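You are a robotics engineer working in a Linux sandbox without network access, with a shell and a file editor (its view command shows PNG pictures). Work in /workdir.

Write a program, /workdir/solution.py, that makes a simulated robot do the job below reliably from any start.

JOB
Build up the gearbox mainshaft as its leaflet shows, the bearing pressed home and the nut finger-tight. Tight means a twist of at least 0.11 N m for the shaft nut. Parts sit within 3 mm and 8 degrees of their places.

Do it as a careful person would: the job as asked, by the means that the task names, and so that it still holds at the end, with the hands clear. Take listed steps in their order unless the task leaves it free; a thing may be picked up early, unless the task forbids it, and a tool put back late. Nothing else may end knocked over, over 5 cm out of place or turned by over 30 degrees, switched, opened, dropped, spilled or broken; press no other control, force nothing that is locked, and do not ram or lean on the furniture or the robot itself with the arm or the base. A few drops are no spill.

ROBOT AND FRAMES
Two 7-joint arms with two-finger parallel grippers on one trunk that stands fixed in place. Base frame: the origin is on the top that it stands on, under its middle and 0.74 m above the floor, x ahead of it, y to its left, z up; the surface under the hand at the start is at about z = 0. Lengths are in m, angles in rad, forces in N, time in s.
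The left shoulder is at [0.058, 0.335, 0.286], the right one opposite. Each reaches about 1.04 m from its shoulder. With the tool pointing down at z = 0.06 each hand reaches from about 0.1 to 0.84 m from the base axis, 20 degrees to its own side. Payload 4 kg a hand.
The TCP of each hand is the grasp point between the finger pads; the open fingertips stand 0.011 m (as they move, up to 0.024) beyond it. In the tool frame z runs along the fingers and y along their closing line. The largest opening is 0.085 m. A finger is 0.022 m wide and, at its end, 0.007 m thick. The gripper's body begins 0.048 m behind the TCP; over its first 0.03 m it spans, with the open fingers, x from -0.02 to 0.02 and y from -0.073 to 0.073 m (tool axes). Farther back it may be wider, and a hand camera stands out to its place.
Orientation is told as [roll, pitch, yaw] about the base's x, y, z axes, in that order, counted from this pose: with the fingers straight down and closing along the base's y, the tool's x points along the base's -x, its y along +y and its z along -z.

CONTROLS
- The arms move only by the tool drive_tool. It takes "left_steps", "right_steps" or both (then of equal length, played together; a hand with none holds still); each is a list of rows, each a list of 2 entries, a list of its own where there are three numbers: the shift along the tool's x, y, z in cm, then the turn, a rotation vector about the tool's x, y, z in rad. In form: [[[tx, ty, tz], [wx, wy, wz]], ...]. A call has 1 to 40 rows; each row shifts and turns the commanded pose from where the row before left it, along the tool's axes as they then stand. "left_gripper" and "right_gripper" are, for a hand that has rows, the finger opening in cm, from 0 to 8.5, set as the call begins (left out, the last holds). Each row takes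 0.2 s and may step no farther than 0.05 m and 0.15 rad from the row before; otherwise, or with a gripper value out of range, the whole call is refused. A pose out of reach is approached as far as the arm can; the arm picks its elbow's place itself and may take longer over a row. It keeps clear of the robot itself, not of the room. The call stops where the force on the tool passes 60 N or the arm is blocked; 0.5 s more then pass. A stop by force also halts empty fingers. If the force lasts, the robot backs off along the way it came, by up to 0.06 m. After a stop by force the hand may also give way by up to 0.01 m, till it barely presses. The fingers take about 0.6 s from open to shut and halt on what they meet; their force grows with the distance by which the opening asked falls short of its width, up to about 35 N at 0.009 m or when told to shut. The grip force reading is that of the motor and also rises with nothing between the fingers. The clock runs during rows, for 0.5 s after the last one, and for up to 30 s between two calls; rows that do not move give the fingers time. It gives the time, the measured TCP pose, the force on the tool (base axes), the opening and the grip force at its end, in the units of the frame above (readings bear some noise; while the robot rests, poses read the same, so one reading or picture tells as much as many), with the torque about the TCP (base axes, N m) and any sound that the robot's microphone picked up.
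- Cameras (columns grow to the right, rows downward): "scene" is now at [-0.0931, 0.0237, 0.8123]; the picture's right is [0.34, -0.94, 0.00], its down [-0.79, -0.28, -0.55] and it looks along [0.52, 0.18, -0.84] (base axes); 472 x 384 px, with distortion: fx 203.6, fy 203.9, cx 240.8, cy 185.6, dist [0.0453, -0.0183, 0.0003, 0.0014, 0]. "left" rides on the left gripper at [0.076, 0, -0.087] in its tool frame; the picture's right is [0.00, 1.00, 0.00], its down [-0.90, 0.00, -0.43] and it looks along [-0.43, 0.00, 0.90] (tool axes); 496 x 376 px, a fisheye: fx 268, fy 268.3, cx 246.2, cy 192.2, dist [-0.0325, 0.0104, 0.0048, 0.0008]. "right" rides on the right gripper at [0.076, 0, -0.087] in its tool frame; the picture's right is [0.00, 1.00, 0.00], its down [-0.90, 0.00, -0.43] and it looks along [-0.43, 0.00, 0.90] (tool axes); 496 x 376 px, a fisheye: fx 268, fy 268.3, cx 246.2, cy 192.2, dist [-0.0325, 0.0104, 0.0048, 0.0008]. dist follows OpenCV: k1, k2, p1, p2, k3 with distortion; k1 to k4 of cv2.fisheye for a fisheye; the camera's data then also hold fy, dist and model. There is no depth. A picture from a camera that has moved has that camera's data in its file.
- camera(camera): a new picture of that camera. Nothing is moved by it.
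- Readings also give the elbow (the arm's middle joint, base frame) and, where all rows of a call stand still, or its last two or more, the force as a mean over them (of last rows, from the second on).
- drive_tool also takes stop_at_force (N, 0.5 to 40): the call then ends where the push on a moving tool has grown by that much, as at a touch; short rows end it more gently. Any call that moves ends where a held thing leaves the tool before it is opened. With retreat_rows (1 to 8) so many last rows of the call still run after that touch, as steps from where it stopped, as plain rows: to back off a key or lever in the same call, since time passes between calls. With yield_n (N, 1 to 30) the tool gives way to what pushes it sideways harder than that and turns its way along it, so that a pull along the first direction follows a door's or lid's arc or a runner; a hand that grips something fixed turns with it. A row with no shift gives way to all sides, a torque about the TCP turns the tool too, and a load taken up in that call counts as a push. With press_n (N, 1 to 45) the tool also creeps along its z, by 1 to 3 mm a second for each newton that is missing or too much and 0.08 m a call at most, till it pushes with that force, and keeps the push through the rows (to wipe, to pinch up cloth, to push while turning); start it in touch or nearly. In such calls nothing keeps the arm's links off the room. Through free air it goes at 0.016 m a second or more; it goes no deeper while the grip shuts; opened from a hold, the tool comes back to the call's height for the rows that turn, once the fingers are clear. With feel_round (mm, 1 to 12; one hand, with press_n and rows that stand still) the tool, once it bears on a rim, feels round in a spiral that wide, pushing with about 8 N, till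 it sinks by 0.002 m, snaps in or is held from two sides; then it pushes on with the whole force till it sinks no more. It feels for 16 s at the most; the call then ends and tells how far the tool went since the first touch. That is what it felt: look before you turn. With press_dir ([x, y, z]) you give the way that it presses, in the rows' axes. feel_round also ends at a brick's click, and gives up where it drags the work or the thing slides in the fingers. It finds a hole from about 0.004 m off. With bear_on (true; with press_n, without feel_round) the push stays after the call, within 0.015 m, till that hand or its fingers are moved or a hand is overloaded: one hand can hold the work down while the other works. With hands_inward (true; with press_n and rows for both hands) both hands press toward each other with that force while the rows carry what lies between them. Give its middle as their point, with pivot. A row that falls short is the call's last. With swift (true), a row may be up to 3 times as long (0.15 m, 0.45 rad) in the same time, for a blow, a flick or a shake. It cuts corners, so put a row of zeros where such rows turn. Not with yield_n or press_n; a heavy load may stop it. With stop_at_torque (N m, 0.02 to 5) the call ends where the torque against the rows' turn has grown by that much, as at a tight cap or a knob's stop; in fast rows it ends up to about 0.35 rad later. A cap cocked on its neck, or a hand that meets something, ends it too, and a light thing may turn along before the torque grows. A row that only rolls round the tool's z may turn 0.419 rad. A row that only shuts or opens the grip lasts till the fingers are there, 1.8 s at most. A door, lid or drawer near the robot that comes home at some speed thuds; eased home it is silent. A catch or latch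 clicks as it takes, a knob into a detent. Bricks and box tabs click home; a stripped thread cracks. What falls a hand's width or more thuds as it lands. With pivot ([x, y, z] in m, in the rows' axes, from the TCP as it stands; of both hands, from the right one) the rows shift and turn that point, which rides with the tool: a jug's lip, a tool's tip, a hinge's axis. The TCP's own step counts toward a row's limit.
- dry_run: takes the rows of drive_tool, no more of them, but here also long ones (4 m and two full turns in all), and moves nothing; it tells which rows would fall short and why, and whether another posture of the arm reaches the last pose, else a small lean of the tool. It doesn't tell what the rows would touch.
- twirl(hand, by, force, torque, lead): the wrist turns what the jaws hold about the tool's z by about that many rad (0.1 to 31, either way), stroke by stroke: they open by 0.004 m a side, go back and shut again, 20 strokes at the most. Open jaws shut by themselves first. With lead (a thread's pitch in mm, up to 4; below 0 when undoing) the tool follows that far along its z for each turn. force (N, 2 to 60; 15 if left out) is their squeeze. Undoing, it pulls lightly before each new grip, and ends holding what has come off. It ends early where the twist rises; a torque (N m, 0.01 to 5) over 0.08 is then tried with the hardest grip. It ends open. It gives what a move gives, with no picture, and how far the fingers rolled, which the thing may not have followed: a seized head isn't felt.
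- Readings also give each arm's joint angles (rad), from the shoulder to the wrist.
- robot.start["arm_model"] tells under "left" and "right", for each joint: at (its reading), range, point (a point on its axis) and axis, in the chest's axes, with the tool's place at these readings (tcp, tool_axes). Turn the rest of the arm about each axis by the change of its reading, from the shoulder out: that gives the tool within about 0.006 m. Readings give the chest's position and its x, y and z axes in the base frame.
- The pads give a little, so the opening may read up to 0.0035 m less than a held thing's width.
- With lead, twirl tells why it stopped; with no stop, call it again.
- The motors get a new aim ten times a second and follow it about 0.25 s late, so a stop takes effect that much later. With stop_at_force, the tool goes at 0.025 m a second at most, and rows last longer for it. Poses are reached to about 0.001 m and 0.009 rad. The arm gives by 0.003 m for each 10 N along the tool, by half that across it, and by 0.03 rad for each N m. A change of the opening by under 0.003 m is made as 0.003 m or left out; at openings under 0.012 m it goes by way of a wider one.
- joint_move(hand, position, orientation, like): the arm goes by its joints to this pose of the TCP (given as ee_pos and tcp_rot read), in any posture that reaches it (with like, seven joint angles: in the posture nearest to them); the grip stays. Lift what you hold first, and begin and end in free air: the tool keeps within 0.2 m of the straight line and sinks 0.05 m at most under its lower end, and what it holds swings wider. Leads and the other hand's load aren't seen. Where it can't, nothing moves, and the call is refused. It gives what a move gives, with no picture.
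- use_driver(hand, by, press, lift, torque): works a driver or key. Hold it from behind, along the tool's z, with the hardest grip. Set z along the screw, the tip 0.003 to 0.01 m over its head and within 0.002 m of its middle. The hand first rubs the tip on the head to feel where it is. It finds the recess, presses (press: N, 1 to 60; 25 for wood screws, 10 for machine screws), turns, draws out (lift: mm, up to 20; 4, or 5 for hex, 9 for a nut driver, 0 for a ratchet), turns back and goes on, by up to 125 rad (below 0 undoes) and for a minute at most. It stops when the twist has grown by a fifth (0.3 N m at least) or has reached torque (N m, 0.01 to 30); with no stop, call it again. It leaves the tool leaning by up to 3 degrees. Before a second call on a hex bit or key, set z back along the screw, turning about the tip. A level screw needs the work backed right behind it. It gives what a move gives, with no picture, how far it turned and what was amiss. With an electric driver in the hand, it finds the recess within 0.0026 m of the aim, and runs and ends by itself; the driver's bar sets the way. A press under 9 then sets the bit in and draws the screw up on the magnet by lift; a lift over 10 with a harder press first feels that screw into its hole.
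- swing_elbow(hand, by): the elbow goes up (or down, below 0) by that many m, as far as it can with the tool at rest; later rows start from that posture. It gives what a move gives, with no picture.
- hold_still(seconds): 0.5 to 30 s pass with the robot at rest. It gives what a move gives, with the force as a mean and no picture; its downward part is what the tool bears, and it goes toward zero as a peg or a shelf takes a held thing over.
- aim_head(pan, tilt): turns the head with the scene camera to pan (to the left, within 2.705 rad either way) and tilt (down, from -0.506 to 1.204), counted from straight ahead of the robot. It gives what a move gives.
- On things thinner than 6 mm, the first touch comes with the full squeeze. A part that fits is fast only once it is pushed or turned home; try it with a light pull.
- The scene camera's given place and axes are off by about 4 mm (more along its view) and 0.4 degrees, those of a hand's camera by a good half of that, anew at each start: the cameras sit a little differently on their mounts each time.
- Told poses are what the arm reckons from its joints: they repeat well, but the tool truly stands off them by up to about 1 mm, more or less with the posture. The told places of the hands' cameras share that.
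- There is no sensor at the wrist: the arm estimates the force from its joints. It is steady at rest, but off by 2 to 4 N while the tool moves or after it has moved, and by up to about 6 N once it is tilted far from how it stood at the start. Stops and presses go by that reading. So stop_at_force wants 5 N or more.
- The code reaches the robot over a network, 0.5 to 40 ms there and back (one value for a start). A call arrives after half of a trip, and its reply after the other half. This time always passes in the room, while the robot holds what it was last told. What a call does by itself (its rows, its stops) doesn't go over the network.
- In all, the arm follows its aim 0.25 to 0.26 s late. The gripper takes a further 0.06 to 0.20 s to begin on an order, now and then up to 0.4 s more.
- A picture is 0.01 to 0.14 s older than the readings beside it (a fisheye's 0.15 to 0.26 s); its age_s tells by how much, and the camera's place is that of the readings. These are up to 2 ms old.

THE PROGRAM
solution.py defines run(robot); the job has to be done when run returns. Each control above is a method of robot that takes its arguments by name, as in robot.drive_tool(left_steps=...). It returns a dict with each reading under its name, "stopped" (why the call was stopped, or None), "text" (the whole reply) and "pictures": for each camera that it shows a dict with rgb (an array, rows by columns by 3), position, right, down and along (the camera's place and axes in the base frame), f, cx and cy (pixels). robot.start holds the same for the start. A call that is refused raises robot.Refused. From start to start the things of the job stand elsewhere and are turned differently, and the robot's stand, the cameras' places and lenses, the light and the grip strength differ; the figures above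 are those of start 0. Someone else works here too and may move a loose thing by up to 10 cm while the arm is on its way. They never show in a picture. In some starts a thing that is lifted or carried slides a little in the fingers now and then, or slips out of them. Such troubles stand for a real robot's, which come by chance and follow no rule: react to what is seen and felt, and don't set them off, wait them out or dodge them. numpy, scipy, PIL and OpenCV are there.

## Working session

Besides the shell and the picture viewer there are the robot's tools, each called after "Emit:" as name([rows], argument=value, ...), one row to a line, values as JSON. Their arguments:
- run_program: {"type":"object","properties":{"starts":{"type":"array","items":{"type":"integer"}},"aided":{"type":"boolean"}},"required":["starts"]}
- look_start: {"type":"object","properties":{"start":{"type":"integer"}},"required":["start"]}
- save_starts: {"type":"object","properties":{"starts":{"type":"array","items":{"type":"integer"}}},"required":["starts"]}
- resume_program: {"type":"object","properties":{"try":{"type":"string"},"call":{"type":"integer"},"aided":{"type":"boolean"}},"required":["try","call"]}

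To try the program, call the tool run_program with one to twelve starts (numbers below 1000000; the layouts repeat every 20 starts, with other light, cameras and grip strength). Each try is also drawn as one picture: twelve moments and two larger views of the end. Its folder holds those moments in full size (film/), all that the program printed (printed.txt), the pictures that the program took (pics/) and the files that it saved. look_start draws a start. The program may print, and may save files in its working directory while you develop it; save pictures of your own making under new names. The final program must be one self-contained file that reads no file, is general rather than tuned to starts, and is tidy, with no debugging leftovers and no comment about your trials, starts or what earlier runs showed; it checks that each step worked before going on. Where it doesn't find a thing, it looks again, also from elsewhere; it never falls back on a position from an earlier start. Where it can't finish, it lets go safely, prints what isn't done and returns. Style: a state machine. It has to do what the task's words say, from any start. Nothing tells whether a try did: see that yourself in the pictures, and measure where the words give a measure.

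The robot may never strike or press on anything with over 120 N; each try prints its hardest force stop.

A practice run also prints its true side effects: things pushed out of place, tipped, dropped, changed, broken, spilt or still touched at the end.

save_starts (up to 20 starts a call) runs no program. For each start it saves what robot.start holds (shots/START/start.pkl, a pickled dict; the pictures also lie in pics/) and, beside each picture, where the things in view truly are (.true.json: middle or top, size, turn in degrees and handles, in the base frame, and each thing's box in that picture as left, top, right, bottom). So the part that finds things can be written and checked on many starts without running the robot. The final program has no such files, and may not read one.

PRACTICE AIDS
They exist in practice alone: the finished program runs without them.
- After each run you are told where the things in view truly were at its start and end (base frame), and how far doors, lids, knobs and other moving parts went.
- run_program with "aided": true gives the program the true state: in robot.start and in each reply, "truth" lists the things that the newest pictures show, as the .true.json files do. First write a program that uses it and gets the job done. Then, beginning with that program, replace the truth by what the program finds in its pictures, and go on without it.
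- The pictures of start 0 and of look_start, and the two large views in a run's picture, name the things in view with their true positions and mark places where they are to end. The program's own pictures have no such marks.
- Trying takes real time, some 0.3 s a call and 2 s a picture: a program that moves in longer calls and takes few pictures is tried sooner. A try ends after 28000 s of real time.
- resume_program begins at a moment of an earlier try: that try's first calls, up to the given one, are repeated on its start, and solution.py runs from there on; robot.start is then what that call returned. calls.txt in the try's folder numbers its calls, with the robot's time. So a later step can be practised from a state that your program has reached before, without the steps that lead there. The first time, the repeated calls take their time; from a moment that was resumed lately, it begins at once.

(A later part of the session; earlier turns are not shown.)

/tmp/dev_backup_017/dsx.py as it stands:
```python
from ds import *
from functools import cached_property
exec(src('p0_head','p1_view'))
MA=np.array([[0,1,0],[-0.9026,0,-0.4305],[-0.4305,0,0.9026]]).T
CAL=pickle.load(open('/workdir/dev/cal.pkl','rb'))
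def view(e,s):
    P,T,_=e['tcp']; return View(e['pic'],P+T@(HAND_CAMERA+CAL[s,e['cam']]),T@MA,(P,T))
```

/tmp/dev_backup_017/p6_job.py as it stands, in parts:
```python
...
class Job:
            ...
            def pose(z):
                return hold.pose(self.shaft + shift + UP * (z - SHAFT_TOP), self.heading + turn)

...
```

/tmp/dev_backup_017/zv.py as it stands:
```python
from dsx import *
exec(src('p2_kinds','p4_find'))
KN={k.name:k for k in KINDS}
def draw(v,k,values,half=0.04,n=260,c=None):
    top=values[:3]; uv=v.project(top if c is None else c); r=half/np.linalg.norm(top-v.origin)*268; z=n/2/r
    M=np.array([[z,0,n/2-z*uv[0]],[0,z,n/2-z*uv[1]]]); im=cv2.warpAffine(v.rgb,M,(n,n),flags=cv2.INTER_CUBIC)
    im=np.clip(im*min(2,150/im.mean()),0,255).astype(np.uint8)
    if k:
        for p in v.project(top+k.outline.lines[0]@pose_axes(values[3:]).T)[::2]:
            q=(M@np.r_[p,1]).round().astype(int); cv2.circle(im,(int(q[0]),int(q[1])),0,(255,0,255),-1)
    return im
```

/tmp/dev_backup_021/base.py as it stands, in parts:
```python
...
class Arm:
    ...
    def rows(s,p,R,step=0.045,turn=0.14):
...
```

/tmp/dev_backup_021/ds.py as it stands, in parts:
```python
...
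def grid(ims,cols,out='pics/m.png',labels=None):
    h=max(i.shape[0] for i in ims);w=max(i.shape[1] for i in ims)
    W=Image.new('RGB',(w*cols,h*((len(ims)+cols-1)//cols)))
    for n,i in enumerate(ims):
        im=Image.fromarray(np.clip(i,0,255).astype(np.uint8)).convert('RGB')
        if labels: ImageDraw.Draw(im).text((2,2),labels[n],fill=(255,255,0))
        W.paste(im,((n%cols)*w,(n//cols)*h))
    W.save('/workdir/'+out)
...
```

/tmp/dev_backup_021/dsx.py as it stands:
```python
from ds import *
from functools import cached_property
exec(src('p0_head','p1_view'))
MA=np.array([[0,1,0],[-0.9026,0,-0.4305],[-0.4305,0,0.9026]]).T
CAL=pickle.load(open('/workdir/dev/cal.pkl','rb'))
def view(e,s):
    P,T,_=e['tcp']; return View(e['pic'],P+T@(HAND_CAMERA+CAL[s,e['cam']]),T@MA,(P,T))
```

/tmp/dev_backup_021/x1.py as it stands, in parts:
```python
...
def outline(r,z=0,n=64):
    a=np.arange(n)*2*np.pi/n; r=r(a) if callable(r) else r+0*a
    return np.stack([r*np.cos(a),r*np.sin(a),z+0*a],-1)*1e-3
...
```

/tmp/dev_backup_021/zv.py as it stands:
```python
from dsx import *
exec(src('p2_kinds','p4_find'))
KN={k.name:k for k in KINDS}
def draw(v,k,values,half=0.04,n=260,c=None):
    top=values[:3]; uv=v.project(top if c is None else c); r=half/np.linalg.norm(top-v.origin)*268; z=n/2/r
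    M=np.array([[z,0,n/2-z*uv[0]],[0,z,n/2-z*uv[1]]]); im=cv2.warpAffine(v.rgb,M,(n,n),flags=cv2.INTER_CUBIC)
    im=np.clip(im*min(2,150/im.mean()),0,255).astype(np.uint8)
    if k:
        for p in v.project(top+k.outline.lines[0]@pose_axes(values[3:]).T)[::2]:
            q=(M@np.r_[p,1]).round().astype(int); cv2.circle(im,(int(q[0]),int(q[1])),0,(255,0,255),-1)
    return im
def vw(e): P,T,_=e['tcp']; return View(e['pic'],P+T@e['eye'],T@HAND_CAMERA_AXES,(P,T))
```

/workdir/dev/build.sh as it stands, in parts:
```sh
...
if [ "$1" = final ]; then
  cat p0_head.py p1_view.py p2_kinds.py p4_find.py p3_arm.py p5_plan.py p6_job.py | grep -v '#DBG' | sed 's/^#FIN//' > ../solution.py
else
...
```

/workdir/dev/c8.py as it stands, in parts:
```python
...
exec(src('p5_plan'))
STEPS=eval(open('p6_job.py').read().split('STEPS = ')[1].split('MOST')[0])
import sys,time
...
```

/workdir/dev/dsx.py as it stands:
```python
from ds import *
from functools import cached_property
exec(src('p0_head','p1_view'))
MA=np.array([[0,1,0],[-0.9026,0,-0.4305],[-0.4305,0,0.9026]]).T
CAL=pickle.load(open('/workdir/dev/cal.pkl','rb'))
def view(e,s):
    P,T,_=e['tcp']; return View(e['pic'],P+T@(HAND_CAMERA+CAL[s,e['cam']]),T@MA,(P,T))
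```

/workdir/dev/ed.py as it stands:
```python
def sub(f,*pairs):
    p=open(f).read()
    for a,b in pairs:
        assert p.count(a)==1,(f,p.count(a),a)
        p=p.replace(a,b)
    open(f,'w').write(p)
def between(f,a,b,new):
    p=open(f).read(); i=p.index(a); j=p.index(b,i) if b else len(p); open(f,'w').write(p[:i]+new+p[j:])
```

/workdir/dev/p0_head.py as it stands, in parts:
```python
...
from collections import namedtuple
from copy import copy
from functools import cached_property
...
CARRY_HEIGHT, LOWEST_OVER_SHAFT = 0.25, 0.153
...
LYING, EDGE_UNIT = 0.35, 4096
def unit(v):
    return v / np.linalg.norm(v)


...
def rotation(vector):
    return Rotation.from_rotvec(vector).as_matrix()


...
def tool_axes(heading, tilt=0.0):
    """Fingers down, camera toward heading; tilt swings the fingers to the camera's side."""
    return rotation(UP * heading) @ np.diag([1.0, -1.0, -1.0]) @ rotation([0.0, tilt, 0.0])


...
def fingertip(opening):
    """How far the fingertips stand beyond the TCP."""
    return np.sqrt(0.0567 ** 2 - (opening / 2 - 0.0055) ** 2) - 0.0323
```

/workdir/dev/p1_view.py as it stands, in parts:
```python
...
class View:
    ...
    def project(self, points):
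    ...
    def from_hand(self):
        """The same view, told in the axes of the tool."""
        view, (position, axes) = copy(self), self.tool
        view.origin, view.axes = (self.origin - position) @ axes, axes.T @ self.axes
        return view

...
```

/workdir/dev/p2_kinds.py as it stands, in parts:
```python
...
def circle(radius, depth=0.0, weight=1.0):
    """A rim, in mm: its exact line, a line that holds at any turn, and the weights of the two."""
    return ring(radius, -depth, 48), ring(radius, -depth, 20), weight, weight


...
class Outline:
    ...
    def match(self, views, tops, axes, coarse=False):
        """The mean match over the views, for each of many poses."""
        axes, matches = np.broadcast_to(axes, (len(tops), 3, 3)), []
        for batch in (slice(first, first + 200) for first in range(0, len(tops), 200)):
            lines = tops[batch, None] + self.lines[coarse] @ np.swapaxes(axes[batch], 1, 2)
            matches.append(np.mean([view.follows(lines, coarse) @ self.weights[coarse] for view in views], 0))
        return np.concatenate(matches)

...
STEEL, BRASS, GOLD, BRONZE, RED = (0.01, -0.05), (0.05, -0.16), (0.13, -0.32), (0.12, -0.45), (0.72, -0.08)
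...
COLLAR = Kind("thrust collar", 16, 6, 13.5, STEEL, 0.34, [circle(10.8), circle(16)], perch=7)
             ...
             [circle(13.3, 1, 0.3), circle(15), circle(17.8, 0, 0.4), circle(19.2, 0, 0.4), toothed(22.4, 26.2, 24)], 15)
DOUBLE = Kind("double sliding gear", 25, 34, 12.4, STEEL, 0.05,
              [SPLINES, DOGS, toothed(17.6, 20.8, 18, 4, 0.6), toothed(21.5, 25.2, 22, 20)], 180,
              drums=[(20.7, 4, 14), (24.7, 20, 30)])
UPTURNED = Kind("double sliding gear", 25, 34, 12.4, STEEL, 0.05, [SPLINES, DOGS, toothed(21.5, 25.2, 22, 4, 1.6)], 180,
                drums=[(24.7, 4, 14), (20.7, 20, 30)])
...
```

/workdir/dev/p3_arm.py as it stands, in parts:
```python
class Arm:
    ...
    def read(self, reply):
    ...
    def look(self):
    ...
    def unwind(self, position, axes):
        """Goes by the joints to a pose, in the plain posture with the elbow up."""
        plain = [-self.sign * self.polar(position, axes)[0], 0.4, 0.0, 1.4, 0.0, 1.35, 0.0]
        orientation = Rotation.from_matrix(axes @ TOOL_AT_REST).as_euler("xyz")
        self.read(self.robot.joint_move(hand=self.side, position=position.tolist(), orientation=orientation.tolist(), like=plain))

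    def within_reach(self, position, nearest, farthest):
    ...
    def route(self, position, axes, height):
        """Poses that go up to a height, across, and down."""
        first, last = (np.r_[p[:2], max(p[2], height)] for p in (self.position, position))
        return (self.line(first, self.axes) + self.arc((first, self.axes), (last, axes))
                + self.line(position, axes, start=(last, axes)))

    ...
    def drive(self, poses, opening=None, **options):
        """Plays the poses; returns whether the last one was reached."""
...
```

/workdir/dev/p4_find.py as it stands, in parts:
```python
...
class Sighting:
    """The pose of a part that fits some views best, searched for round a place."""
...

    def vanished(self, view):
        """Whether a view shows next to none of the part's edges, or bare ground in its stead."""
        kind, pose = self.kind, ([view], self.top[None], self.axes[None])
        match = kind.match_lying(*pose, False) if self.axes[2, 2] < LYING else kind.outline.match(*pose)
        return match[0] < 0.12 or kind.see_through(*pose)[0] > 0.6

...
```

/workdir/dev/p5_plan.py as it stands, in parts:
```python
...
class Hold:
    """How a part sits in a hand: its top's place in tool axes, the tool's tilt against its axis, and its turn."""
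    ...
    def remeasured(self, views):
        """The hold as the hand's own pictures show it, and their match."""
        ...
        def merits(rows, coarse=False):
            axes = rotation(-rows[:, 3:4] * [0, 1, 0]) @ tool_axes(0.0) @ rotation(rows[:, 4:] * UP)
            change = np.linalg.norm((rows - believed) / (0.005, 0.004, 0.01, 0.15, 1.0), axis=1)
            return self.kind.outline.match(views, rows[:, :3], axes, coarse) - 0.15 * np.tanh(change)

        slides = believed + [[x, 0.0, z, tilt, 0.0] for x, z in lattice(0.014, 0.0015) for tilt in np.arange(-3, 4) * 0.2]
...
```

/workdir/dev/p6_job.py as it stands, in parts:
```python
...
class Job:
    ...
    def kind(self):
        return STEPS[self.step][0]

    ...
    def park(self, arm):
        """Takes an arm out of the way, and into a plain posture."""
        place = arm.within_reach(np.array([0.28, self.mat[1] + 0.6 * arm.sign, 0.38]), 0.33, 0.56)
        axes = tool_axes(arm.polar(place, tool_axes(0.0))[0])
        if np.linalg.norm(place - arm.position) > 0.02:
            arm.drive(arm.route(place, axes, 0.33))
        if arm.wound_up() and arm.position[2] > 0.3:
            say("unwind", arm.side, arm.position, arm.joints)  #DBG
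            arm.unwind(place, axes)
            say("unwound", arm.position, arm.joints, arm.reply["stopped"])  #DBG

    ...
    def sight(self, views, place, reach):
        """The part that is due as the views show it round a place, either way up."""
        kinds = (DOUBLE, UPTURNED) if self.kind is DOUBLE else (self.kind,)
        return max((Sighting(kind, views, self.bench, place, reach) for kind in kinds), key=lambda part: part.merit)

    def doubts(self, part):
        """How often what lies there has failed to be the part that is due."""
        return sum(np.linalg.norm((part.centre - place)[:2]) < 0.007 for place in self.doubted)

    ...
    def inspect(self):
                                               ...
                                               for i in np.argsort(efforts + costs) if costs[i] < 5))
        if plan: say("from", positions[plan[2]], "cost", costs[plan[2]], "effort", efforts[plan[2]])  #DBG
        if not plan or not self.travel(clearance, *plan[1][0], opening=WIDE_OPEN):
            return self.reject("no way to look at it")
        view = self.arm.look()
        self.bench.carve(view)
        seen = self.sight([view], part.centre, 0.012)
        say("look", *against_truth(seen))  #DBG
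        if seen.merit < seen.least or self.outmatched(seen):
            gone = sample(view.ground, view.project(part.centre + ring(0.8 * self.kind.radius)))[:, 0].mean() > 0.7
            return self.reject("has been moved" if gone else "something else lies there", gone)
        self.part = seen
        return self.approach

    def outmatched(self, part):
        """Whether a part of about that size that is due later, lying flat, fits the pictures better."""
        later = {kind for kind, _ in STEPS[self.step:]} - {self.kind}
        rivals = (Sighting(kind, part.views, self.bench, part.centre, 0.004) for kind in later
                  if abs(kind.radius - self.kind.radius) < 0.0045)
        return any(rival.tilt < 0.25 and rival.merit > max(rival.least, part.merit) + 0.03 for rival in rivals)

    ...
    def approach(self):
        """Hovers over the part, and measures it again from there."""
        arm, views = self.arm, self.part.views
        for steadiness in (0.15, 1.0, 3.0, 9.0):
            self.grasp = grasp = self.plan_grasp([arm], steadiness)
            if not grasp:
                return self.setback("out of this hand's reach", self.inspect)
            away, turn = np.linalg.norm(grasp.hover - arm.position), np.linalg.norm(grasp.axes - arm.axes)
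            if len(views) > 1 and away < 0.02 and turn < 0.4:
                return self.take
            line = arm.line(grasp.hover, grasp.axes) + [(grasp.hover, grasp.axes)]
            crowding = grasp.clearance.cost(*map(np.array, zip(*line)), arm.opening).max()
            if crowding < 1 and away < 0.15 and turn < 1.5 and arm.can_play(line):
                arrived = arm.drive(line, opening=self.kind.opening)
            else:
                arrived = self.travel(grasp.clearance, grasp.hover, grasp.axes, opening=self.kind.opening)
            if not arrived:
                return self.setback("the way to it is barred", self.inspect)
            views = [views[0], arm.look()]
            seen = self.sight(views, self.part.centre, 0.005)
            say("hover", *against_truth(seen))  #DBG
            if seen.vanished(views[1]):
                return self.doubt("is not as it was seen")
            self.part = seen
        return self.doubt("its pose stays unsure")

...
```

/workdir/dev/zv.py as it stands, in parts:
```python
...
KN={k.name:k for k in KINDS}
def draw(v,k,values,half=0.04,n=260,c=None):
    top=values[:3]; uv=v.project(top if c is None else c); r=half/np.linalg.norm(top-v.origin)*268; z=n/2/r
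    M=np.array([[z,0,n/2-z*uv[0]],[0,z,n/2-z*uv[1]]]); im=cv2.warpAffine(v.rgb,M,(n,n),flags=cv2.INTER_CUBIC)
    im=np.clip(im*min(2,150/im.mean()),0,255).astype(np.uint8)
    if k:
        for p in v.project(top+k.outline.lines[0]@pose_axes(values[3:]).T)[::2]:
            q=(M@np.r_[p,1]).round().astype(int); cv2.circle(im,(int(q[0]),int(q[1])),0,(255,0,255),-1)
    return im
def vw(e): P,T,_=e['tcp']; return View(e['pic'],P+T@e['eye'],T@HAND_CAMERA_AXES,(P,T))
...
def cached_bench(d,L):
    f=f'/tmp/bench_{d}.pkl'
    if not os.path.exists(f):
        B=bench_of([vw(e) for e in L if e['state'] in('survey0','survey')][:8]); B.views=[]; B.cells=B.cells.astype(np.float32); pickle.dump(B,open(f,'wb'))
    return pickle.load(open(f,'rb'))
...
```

```bash
cd /workdir/runs; grep -v SLID 024_start153/debug.txt | awk '/^\[5 thrust collar\] check/,/pic=43/' | cut -c1-250; grep "'step': 6" 024_start153/dry.txt | cut -c1-330 | sed -n '1p;2p;5p;10p;15p;19p;20p;21p;25p;39p'; grep -n "drive_tool\|joint_move" 024_start153/calls.txt | awk -F'[ :=]+' '{print}' | grep -n " 3[3-5][0-9]\.[0-9]* s\|t=3[3-5][0-9]" | head -20 | cut -c1-200
```

```text
[5 thrust collar] check t=302 real=249 pic=39 mem=317
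     seat 0.36@+2 0.22@+4 TRUE foot 0.119 OK [0.315, 0.251, 0.122] 0
[5 thrust collar] next_step t=304 real=251 pic=40 mem=317
[6 bronze bush] choose t=304 real=251 pic=40 mem=317
[6 bronze bush] inspect t=304 real=251 pic=40 mem=317
     tried 1
     grasp right [0.21  0.265 0.038] heading 3.14 tilt 0.2 lean 0.2 cost 5.9
     from [0.206 0.189 0.078] cost 0.0 effort 1.186
     look merit 0.41 [0.205 0.263 0.019] tilt 0 err [ 0.5 -1.7 -1. ] true tilt 0
[6 bronze bush] approach t=316 real=257 pic=41 mem=317
     tried 2
     grasp right [0.21  0.263 0.039] heading 3.14 tilt 0.2 lean 0.2 cost 7.0
     hover merit 0.49 [0.205 0.264 0.019] tilt 0 err [ 0.4 -1.  -1.1] true tilt 0
     tried 2
     grasp right [0.21  0.264 0.039] heading 3.14 tilt 0.2 lean 0.2 cost 7.1
[6 bronze bush] take t=322 real=262 pic=42 mem=317
     closed 0.026 off [0.044 0.185 0.041] hold [ 2.2 -0.  13.3] 0.199
[6 bronze bush] set_down t=331 real=266 pic=42 mem=317
     tried 2
     set down [0.34  0.363 0.012]
[6 bronze bush] inspect t=343 real=274 pic=42 mem=326
     ! [0.338 0.345 0.281]  ['right hand out of reach, approached as far as the arm can: row 5 (row 5: joint 4 at its end (1 is at the shoulder); short by 0.011 m and 0.0 rad)']
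     tried 18
     grasp left [0.341 0.366 0.04 ] heading 1.05 tilt -0.4 lean 0.4 cost 4.4
     tried 20
     from [0.314 0.408 0.064] cost 0.0 effort 2.282
     ! [0.336 0.446 0.133] stopped in row 22 (right hand): the arm was blocked (hand on the other arm); the commanded pose is now the measured one []
     SETBACK no way to look at it
[6 bronze bush] choose t=352 real=291 pic=42 mem=326
[6 bronze bush] inspect t=352 real=291 pic=42 mem=326
     tried 20
     grasp left [0.343 0.457 0.039] heading -1.31 tilt 0.4 lean 0.4 cost 4.4
     from [0.324 0.528 0.078] cost 0.0 effort 0.896
     look merit -0.79 [0.355 0.451 0.025] tilt 90 err [14.5 88.4  5.2] true tilt 0
     SETBACK has been moved
[6 bronze bush] survey t=356 real=300 pic=43 mem=326
{'state': 'inspect', 'step': 6} [0.208 0.265 0.04 ] h=3.14 lean=[-0.  -0.2  0. ] n=32 'right hand would fall short: row 27, 28, 29, 30, 31, 32 (row 27: the arm would meet the other arm; short by 0.012 m and 0.0 rad; no clear posture reaches the last pose from here; it does with the tool turned by [-0.175, 0.192, -0.035] rad abou
{'state': 'approach', 'step': 6} [0.208 0.263 0.041] h=3.14 lean=[-0.  -0.2  0. ] n=22 'right hand would fall short: row 16, 17, 18, 19, 20, 21, 22 (row 16: the arm would meet the other arm; short by 0.008 m and 0.175 rad; no clear posture reaches the last pose from here; it does with the tool turned by [-0.175, 0.192, -0.035] r
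{'state': 'approach', 'step': 6} [0.207 0.265 0.043] h=-2.88 lean=[ 0.052 -0.193  0.   ] n=13 'right hand would fall short: row 10, 11, 12, 13 (row 10: the arm would meet the other arm; short by 0.02 m and 0.0 rad; another posture of the arm reaches the last pose)'
{'state': 'inspect', 'step': 6} [0.34  0.363 0.038] h=0.79 lean=[ 0. -0.  0.] n=21 'left hand would fall short: row 15, 16, 17, 18, 19, 20, 21 (row 15: the arm would meet the other arm; short by 0.022 m and 0.017 rad; no clear posture reaches the last pose from here; it does with the tool turned by [-0.192, -0.192, 0.0] rad abou
{'state': 'inspect', 'step': 6} [0.34  0.363 0.038] h=2.09 lean=[ 0. -0.  0.] n=21 'left hand would fall short: row 15, 16, 17, 18, 19, 20, 21 (row 15: the arm would meet the other arm; short by 0.024 m and 0.052 rad; no clear posture reaches the last pose from here; it does with the tool turned by [-0.227, -0.122, 0.0] rad abou
{'state': 'inspect', 'step': 6} [0.34  0.363 0.038] h=-0.52 lean=[ 0. -0.  0.] n=21 'left hand would fall short: row 15, 16, 17, 18, 19, 20, 21 (row 15: the arm would meet the other arm; short by 0.022 m and 0.087 rad; no clear posture reaches the last pose from here; it does with the tool turned by [-0.506, -0.14, 0.0] rad abou
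{'state': 'inspect', 'step': 6} [0.34  0.363 0.038] h=-0.79 lean=[ 0. -0.  0.] n=21 'left hand would fall short: row 15, 16, 17, 18, 19, 20, 21 (row 15: the arm would meet the other arm; short by 0.022 m and 0.105 rad; no clear posture reaches the last pose from here; it does with the tool turned by [-0.192, -0.192, 0.0] rad abo
{'state': 'inspect', 'step': 6} [0.34  0.363 0.038] h=-1.05 lean=[ 0. -0.  0.] n=22 'left hand would fall short: row 16, 17, 18, 19, 20, 21, 22 (row 16: the arm would meet the other arm; short by 0.024 m and 0.122 rad; no clear posture reaches the last pose from here; it does with the tool turned by [-0.227, -0.122, 0.0] rad abo
{'state': 'inspect', 'step': 6} [0.341 0.368 0.04 ] h=-1.83 lean=[-0.193  0.052  0.   ] n=28 'left hand would fall short: row 23, 24, 25, 26, 27, 28 (row 23: the arm would meet the other arm; short by 0.01 m and 0.07 rad; no clear posture reaches the last pose from here; it does with the tool turned by [-0.07, -0.244, 0.052] rad
{'state': 'inspect', 'step': 6} [0.264 0.363 0.15 ] h=0.00 lean=[ 0. -0.  0.] n=19 'left hand would fall short: row 15, 16, 17, 18, 19 (row 15: the arm would meet the other arm; short by 0.022 m and 0.052 rad; no clear posture reaches the last pose from here; it does with the tool turned by [-0.192, -0.192, 0.0] rad about the ba
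145:246:246 330.9 s drive_tool
146:250:250 336.3 s drive_tool
147:251:251 338.4 s drive_tool
148:252:252 340.2 s drive_tool
149:253:253 341.4 s drive_tool
150:254:254 343.1 s drive_tool
151:255:255 345.9 s drive_tool
152:296:296 352.0 s drive_tool
153:319:319 355.9 s drive_tool
154:321:321 358.2 s drive_tool
```

```bash
cd /workdir/dev; export OMP_NUM_THREADS=1 OPENBLAS_NUM_THREADS=1; cat > w1.py <<'EOF'
from zv import *
exec(src('p5_plan'))
ims=[]
for d,i in (('024_start155',25),('024_start157',10),('024_start157',18)):
    L=log(d); E=L[i:i+2]; n,top,tilt,turn=E[1]['hold']; h=Hold(KN[n],top,tilt,turn); new,m=h.remeasured([vw(e) for e in E])
    for e in E:
        v=vw(e).from_hand()
        for g in (None,h,new):
            gg=g or h; ax=rotation(-gg.tilt*np.array([0,1,0]))@tool_axes(0.0)
            im=draw(v,None,top,0.03,240,top)
            if g:
                uv=v.project(top); z=240/2/(0.03/np.linalg.norm(top-v.origin)*268)
                for p in v.project(g.top+COLLAR.outline.lines[0]@ax.T): q=((p-uv)*z+120).round().astype(int); cv2.circle(im,(int(q[0]),int(q[1])),1,(255,0,255),-1)
                print(d,COLLAR.outline.match([v],g.top[None],ax[None]).round(2),end=' ')
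            ims.append(im)
        print()
grid(ims,6)
EOF
python3 w1.py
```

```text
024_start155 [0.35] 024_start155 [0.53] 
024_start155 [0.31] 024_start155 [0.52] 
024_start157 [0.43] 024_start157 [0.6] 
024_start157 [0.41] 024_start157 [0.59] 
024_start157 [0.27] 024_start157 [0.6] 
024_start157 [0.26] 024_start157 [0.6] 
```

View /workdir/pics/m.png

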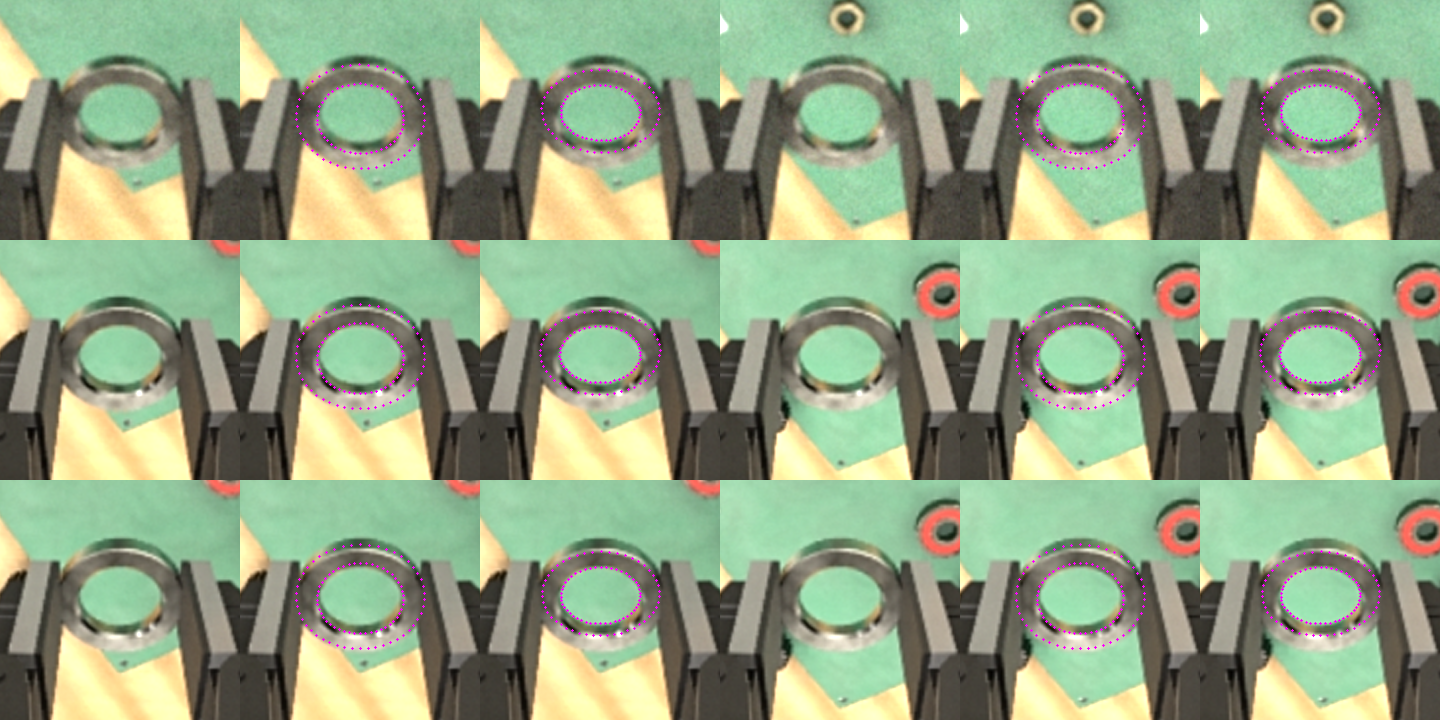

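```bash
cd /workdir/dev; export OMP_NUM_THREADS=1 OPENBLAS_NUM_THREADS=1; cat > e1.py <<'EOF'
from ed import *
sub('p6_job.py',('''        if np.linalg.norm(place - arm.position) > 0.02:
            arm.drive(arm.route(place, axes, 0.33))
''','''        for height in (0.33, CARRY_HEIGHT, 0.0):
            if np.linalg.norm(place - arm.position) > 0.02 and arm.position[2] + height > CARRY_HEIGHT - 0.01:
                arm.drive(arm.route(place, axes, height))
'''))
sub('p3_arm.py',('''        self.read(self.robot.joint_move(hand=self.side, position=position.tolist(), orientation=orientation.tolist(), like=plain))
''','''        with suppress(self.robot.Refused):
            self.read(self.robot.joint_move(hand=self.side, position=position.tolist(), orientation=orientation.tolist(),
                                            like=plain))
'''))
sub('p0_head.py',('from copy import copy','from contextlib import suppress\nfrom copy import copy'))
sub('p5_plan.py',('''            return self.kind.outline.match(views, rows[:, :3], axes, coarse) - 0.15 * np.tanh(change)
''','''            beyond_pads = np.maximum(rows[:, 2] + 0.002 - fingertip(self.kind.grip), 0.0)
            return self.kind.outline.match(views, rows[:, :3], axes, coarse) - 0.15 * np.tanh(change) - 100 * beyond_pads
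'''))
EOF
python3 e1.py; cat c8.py; cd ../runs; grep -h -B5 "SETBACK \(some\|is not\|has been\)" 024_start1{41,55,57,58}/debug.txt | grep "look\|hover\|cand\|SETB" | cut -c1-200
```

```text
from zv import *
exec(src('p5_plan'))
STEPS=eval(open('p6_job.py').read().split('STEPS = ')[1].split('MOST')[0])
import sys,time
from multiprocessing import Pool
cv2.setNumThreads(1)
def job(d):
    L=log(d); H=[];S=[]
    for i,e in enumerate(L):
        if 'hold' in e:
            k=KN[e['hold'][0]]; h=Hold(k,*e['hold'][1:]); P,T,_=e['tcp']; n,m=h.remeasured([vw(L[i-1]),vw(e)])
            t=[t for t in e['truth'] if t['name']==k.name and np.linalg.norm(t['centre']-P)<0.05]
            if t: H.append((k.name,m,*(1000*(T.T@(t[0]['centre']-P)-(n.top+n.foot)/2)),np.degrees(n.tilt),np.degrees(n.turn-h.turn)))
        if 'shaft' in e and 'shaft' not in L[i-1]:
            k,z=STEPS[e['step']]; hs=np.arange(z-0.002,0.199,0.001); m=match_on_shaft(k,[vw(e)],e['shaft'],hs,0.001); low=hs<z+0.0035
            S.append((e['step'],m[low].max(),m[~low].max()))
    return H,S
if __name__=='__main__':
    D=[os.path.basename(os.path.dirname(f)) for p in sys.argv[1:] for f in sorted(glob.glob(f'/workdir/runs/{p}*/log.pkl'))]
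    with Pool(2) as P: R=P.map(job,D,1)
    H=sum([r[0] for r in R],[]); S=np.array(sum([r[1] for r in R],[])); np.set_printoptions(precision=2)
    for n in NAMES: a=np.array([h[1:] for h in H if h[0]==n]); print(n[-9:],len(a),'match min',a[:,0].min().round(2),'mean',a.mean(0),'maxabs',np.abs(a[:,1:]).max(0))
    for s in range(13): a=S[S[:,0]==s]; print(s,'seat',np.percentile(a[:,1],[0,50]),'high',np.percentile(a[:,2],[50,100]),'margin',(a[:,1]-a[:,2]).min().round(2))
     candidates [0.05, 0.03, -0.05, -0.09, -0.1]
     look merit 0.18 [0.159 0.07  0.028] tilt 0 err [  65.1 -360.2    8.4] true tilt 14
     SETBACK something else lies there
     candidates [0.11, 0.05, -0.06, -0.08, -0.1]
     look merit 0.18 [0.418 0.419 0.028] tilt 0 err [272.1 -35.5   6.4] true tilt 26
     SETBACK something else lies there
     look merit 0.06 [0.147 0.454 0.022] tilt 20 err [ 1.4  0.1 -0.4] true tilt 26
     hover merit -0.12 [0.149 0.455 0.024] tilt 0 err [2.6 0.6 2.1] true tilt 26
     SETBACK is not as it was seen
     look merit -0.07 [0.266 0.314 0.019] tilt 0 err [-84.4   6.9  -1. ] true tilt 0
     SETBACK something else lies there
     look merit 0.23 [0.478 0.24  0.012] tilt 25 err [128.2 -67.2  -7.9] true tilt 0
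     SETBACK something else lies there
     look merit 0.07 [0.411 0.472 0.019] tilt 0 err [ 95.4 124.4 -52.1] true tilt 0
     SETBACK something else lies there
     candidates [0.11, 0.06, -0.04, -0.08, -0.09]
     look merit 0.18 [ 0.343 -0.255  0.03 ] tilt 9 err [ 151.5 -120.9   10.1] true tilt 13
     SETBACK something else lies there
     look merit -0.97 [ 0.287 -0.16   0.036] tilt 104 err [-53.4   8.9   6.6] true tilt 0
     SETBACK has been moved
     candidates [0.46, 0.44, 0.23, 0.08, 0.05]
     look merit 0.19 [ 0.627 -0.194  0.012] tilt 27 err [ 262.2 -194.2  -59. ] true tilt 0
     SETBACK something else lies there
```

```bash
cd /workdir/dev; export OMP_NUM_THREADS=1 OPENBLAS_NUM_THREADS=1; grep -v SLID ../runs/024_start155/debug.txt | awk '/^\[4 double/,/\[4 double sliding gear\] set_down/' | cut -c1-170 | head -32; cat > w1.py <<'EOF'
from zv import *
ims=[]
for d in ('024_start155','024_start158','024_start141','023_start130'):
    L=log(d); B=cached_bench(d,L)
    for i,e in enumerate(L):
        if e['step']==4 and e['state']=='inspect' and 'sight' in e:
            t=[t for t in e['truth'] if t['name']==DOUBLE.name]
            if not t or t[0]['tilt']<3 or np.linalg.norm(e['sight'][1][:2]-t[0]['centre'][:2])>0.03: continue
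            t=t[0]; c=np.array(t['centre']); V=[vw(e),vw(L[i+1])]
            for W in (V[:1],V):
                S=Sighting(DOUBLE,W,B,c+[0.002,0.002,0],0.012 if len(W)==1 else 0.005)
                print(d,t['tilt'],(1000*(S.centre-c)).round(1),[(round(float(m),2),round(float(dd),2),round(np.degrees(np.linalg.norm(r[3:5])))) for r,m,dd in S.fits[:4]])
                ims+=[draw(W[-1],None,S.values,0.04,280,c),draw(W[-1],DOUBLE,S.values,0.04,280,c)]
grid(ims,4)
EOF
python3 w1.py
```

```text
[4 double sliding gear] choose t=242 real=189 pic=36 mem=309
     candidates [0.11, 0.05, -0.06, -0.08, -0.1]
[4 double sliding gear] inspect t=242 real=214 pic=36 mem=309
     grasp left [0.423 0.417 0.054] heading 1.06 tilt 0.0 lean 0.0 cost 1.2
     from [0.423 0.341 0.098] cost 0.0 effort 0.927
     look merit 0.18 [0.418 0.419 0.028] tilt 0 err [272.1 -35.5   6.4] true tilt 26
     SETBACK something else lies there
[4 double sliding gear] choose t=258 real=222 pic=37 mem=309
[4 double sliding gear] inspect t=258 real=222 pic=37 mem=309
     grasp left [0.144 0.459 0.052] heading 0.21 tilt -0.8 lean 0.38 cost 5.1
     from [0.121 0.502 0.146] cost 0.091 effort 3.296
     look merit 0.06 [0.147 0.454 0.022] tilt 20 err [ 1.4  0.1 -0.4] true tilt 26
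[4 double sliding gear] approach t=266 real=226 pic=38 mem=309
     grasp left [0.148 0.457 0.051] heading 0.22 tilt -0.8 lean 0.47 cost 5.3
     hover merit -0.12 [0.149 0.455 0.024] tilt 0 err [2.6 0.6 2.1] true tilt 26
     SETBACK is not as it was seen
[4 double sliding gear] inspect t=274 real=231 pic=39 mem=309
     grasp left [0.148 0.457 0.051] heading 0.22 tilt -0.8 lean 0.47 cost 5.3
     from [0.14  0.491 0.151] cost 0.0 effort 3.315
     look merit 0.08 [0.146 0.454 0.022] tilt 23 err [0.1 0.3 0.1] true tilt 26
[4 double sliding gear] approach t=283 real=236 pic=40 mem=309
     grasp left [0.145 0.457 0.052] heading 0.16 tilt -0.8 lean 0.42 cost 5.1
     hover merit 0.01 [0.152 0.454 0.023] tilt 42 err [ 6.  -0.1  0.9] true tilt 26
     grasp left [0.138 0.46  0.049] heading 0.65 tilt -0.8 lean 0.54 cost 6.7
     hover merit 0.06 [0.146 0.454 0.022] tilt 26 err [0.4 0.2 0.4] true tilt 26
     grasp left [0.138 0.459 0.05 ] heading 0.64 tilt -0.6 lean 0.41 cost 5.3
[4 double sliding gear] take t=295 real=243 pic=42 mem=309
     closed 0.042 off [-0.658 -0.561  0.165] hold [ 1.8 -0.  13.4] -0.599
[4 double sliding gear] set_down t=304 real=248 pic=42 mem=309
[4 double sliding gear] inspect t=316 real=254 pic=42 mem=309
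     grasp left [0.308 0.236 0.055] heading 0.52 tilt 0.0 lean 0.0 cost 1.2
     from [0.254 0.182 0.099] cost 0.0 effort 0.858
024_start155 26 [ 1.3  0.2 -0.7] [(0.05, 0.15, 0), (0.17, 0.21, 25), (0.17, 0.21, 27), (0.22, 0.16, 19)]
024_start155 26 [2.6 0.5 2.1] [(0.02, 0.15, 0), (0.13, 0.31, 33), (0.12, 0.37, 38), (0.11, 0.3, 27)]
024_start155 26 [ 0.2  0.4 -0.4] [(-0.01, 0.21, 0), (0.28, 0.2, 23), (0.04, 0.17, 54), (0.28, 0.2, 23)]
024_start155 26 [-0.2  0.4  0.4] [(-0.03, 0.23, 0), (0.18, 0.27, 24), (0.09, 0.18, 43), (0.07, 0.28, 22)]
024_start158 13 [-1.  -0.4  2. ] [(0.17, 0.12, 0), (0.44, 0.06, 13), (0.23, 0.25, 24), (0.44, 0.06, 13)]
024_start158 13 [-0.6 -0.4  0.9] [(0.1, 0.06, 0), (0.41, 0.09, 13), (0.41, 0.09, 13), (0.41, 0.09, 13)]
024_start141 14 [-1.   0.6  1.2] [(0.13, 0.02, 0), (0.38, 0.18, 12), (0.38, 0.18, 12), (0.37, 0.19, 14)]
024_start141 14 [-0.5  0.6 -0.2] [(0.18, 0.17, 0), (0.31, 0.2, 14), (0.28, 0.24, 16), (0.31, 0.2, 14)]
023_start130 13 [0.  0.6 2. ] [(0.25, 0.34, 0), (0.35, 0.29, 12), (0.35, 0.29, 12), (0.34, 0.28, 17)]
023_start130 13 [-0.5  0.5  0.5] [(0.22, 0.17, 0), (0.34, 0.24, 16), (0.34, 0.24, 14), (0.34, 0.24, 16)]
```

View /workdir/pics/m.png

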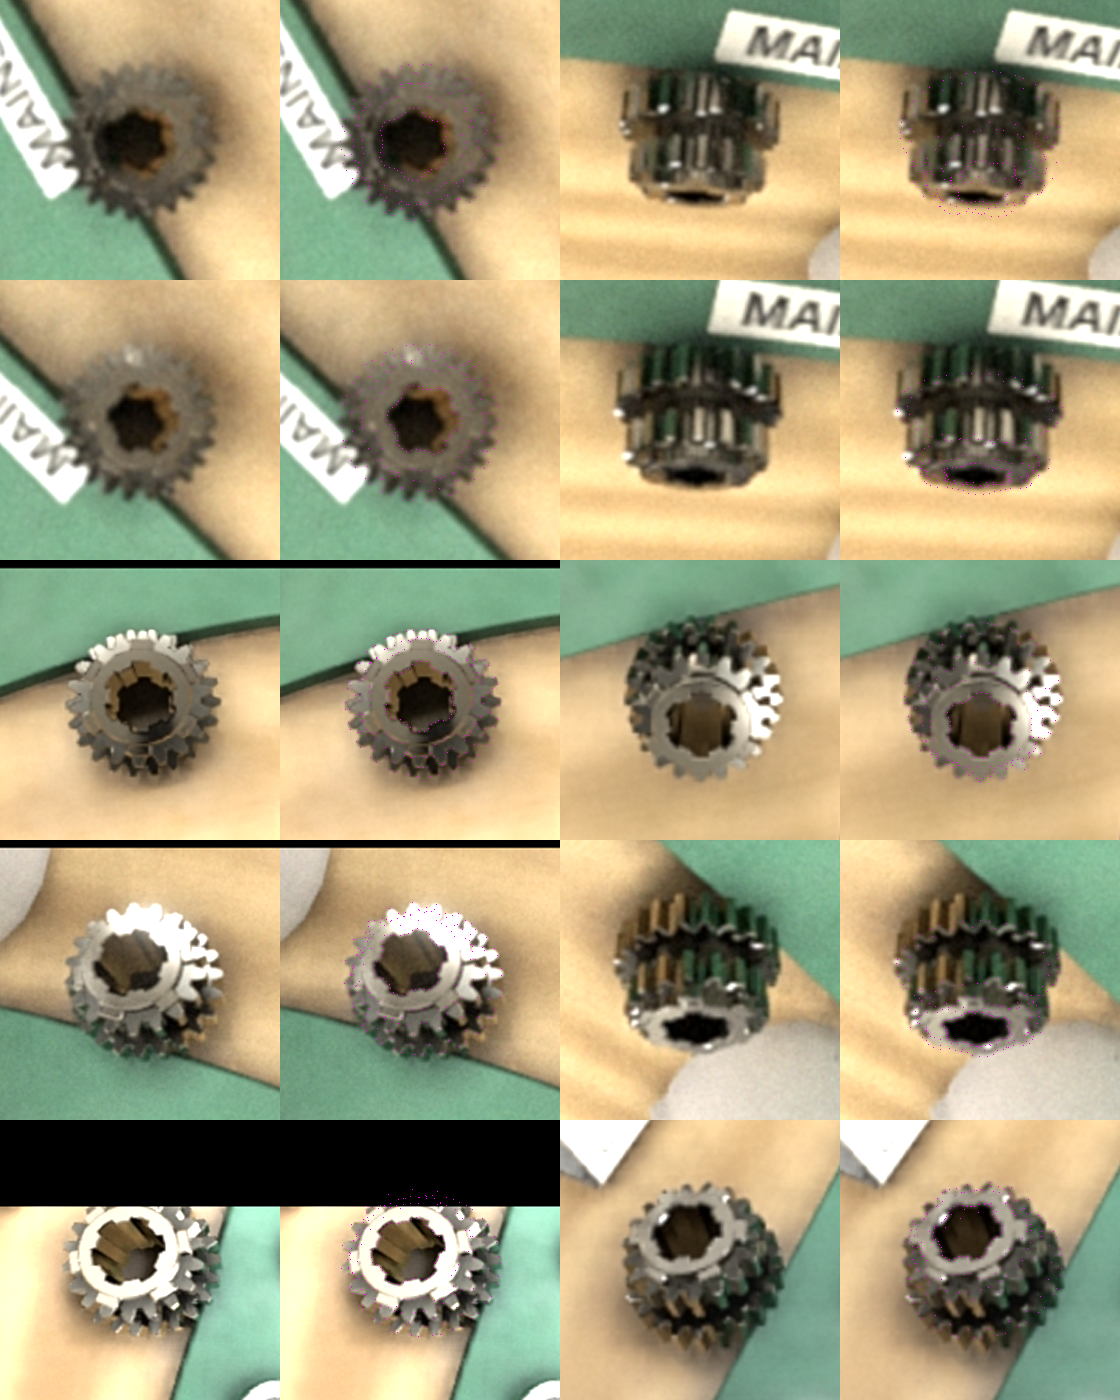

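```bash
cd /workdir/dev; export OMP_NUM_THREADS=1 OPENBLAS_NUM_THREADS=1; cat > e1.py <<'EOF'
from ed import *
sub('p4_find.py',('''    def vanished(self, view):''','''    def faces(self, view):
        """Whether a view shows enough of the part's outline to tell its pose."""
        return self.axes[2, 2] < LYING or self.axes[:, 2] @ unit(view.origin - self.top) > 0.45

    def vanished(self, view):'''),
('return match[0] < 0.12 or kind','return self.faces(view) and match[0] < 0.12 or kind'))
sub('p2_kinds.py',('12.4, STEEL, 0.05,\n','12.4, STEEL, 0.0,\n'),('12.4, STEEL, 0.05, [','12.4, STEEL, 0.0, ['))
sub('p6_job.py',('if seen.merit < seen.least or self.outmatched(seen):','if seen.merit < seen.least - 0.04 * self.doubts(seen) or self.outmatched(seen):'),
('''        arm, views = self.arm, self.part.views
''','''        arm, close_view, view = self.arm, self.part.views[0], None
'''),
('if len(views) > 1 and away','if view and away'),
('''            views = [views[0], arm.look()]
            seen = self.sight(views, self.part.centre, 0.005)
''','''            view = arm.look()
            seen = self.sight([close_view, view], self.part.centre, 0.005) if self.part.faces(view) else self.part
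'''),('seen.vanished(views[1])','seen.vanished(view)'))
EOF
python3 e1.py; ./build.sh; timeout 550 python3 c8.py 024 023
```

```text
1416 ../solution.py
st collar 44 match min 0.35 mean [ 0.63 -0.09  0.13  0.31  0.2   0.  ] maxabs [1.07 0.97 1.99 1.52 0.  ]
onze bush 18 match min 0.44 mean [ 0.54  0.54  0.08 -0.2   0.01  0.  ] maxabs [1.05 1.01 1.29 0.86 0.  ]
lden gear 9 match min 0.36 mean [ 0.49  0.24 -0.03  0.44 -0.17  0.2 ] maxabs [0.92 0.53 0.79 1.18 1.46]
ding gear 9 match min 0.31 mean [ 0.36 -0.17 -0.18  0.18  0.4   0.72] maxabs [1.57 1.11 1.23 1.42 7.26]
lack gear 9 match min 0.4 mean [ 0.58  0.4  -0.05  0.21 -0.21  0.72] maxabs [1.23 0.51 1.47 0.94 5.13]
ined gear 9 match min 0.51 mean [ 0.66 -0.04 -0.02  0.47  0.31 -0.02] maxabs [1.07 0.64 1.37 0.75 0.38]
l bearing 9 match min 0.52 mean [ 0.63  0.1  -0.11  0.22  0.54  0.  ] maxabs [1.15 0.61 2.05 1.72 0.  ]
al sleeve 9 match min 0.49 mean [0.6  0.26 0.12 0.06 0.11 0.  ] maxabs [0.78 1.06 1.11 0.28 0.  ]
shaft nut 9 match min 0.44 mean [ 0.52 -0.1  -0.07 -0.11  0.03  0.04] maxabs [1.43 1.07 1.13 0.75 3.96]
0 seat [0.35 0.4 ] high [0.13 0.21] margin 0.19
1 seat [0.25 0.26] high [0.14 0.17] margin 0.08
2 seat [0.24 0.29] high [0.19 0.23] margin 0.07
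3 seat [0.3  0.42] high [0.09 0.26] margin 0.16
4 seat [0.08 0.13] high [0.06 0.09] margin -0.0
5 seat [0.28 0.38] high [0.08 0.22] margin 0.14
6 seat [0.2  0.28] high [0.18 0.24] margin 0.04
7 seat [0.32 0.44] high [0.25 0.3 ] margin 0.09
8 seat [0.21 0.36] high [0.14 0.18] margin 0.08
9 seat [0.31 0.51] high [0.13 0.18] margin 0.13
10 seat [0.24 0.44] high [0.14 0.22] margin 0.1
11 seat [0.31 0.32] high [0.1  0.17] margin 0.16
12 seat [0.41 0.58] high [0.29 0.32] margin 0.16
```

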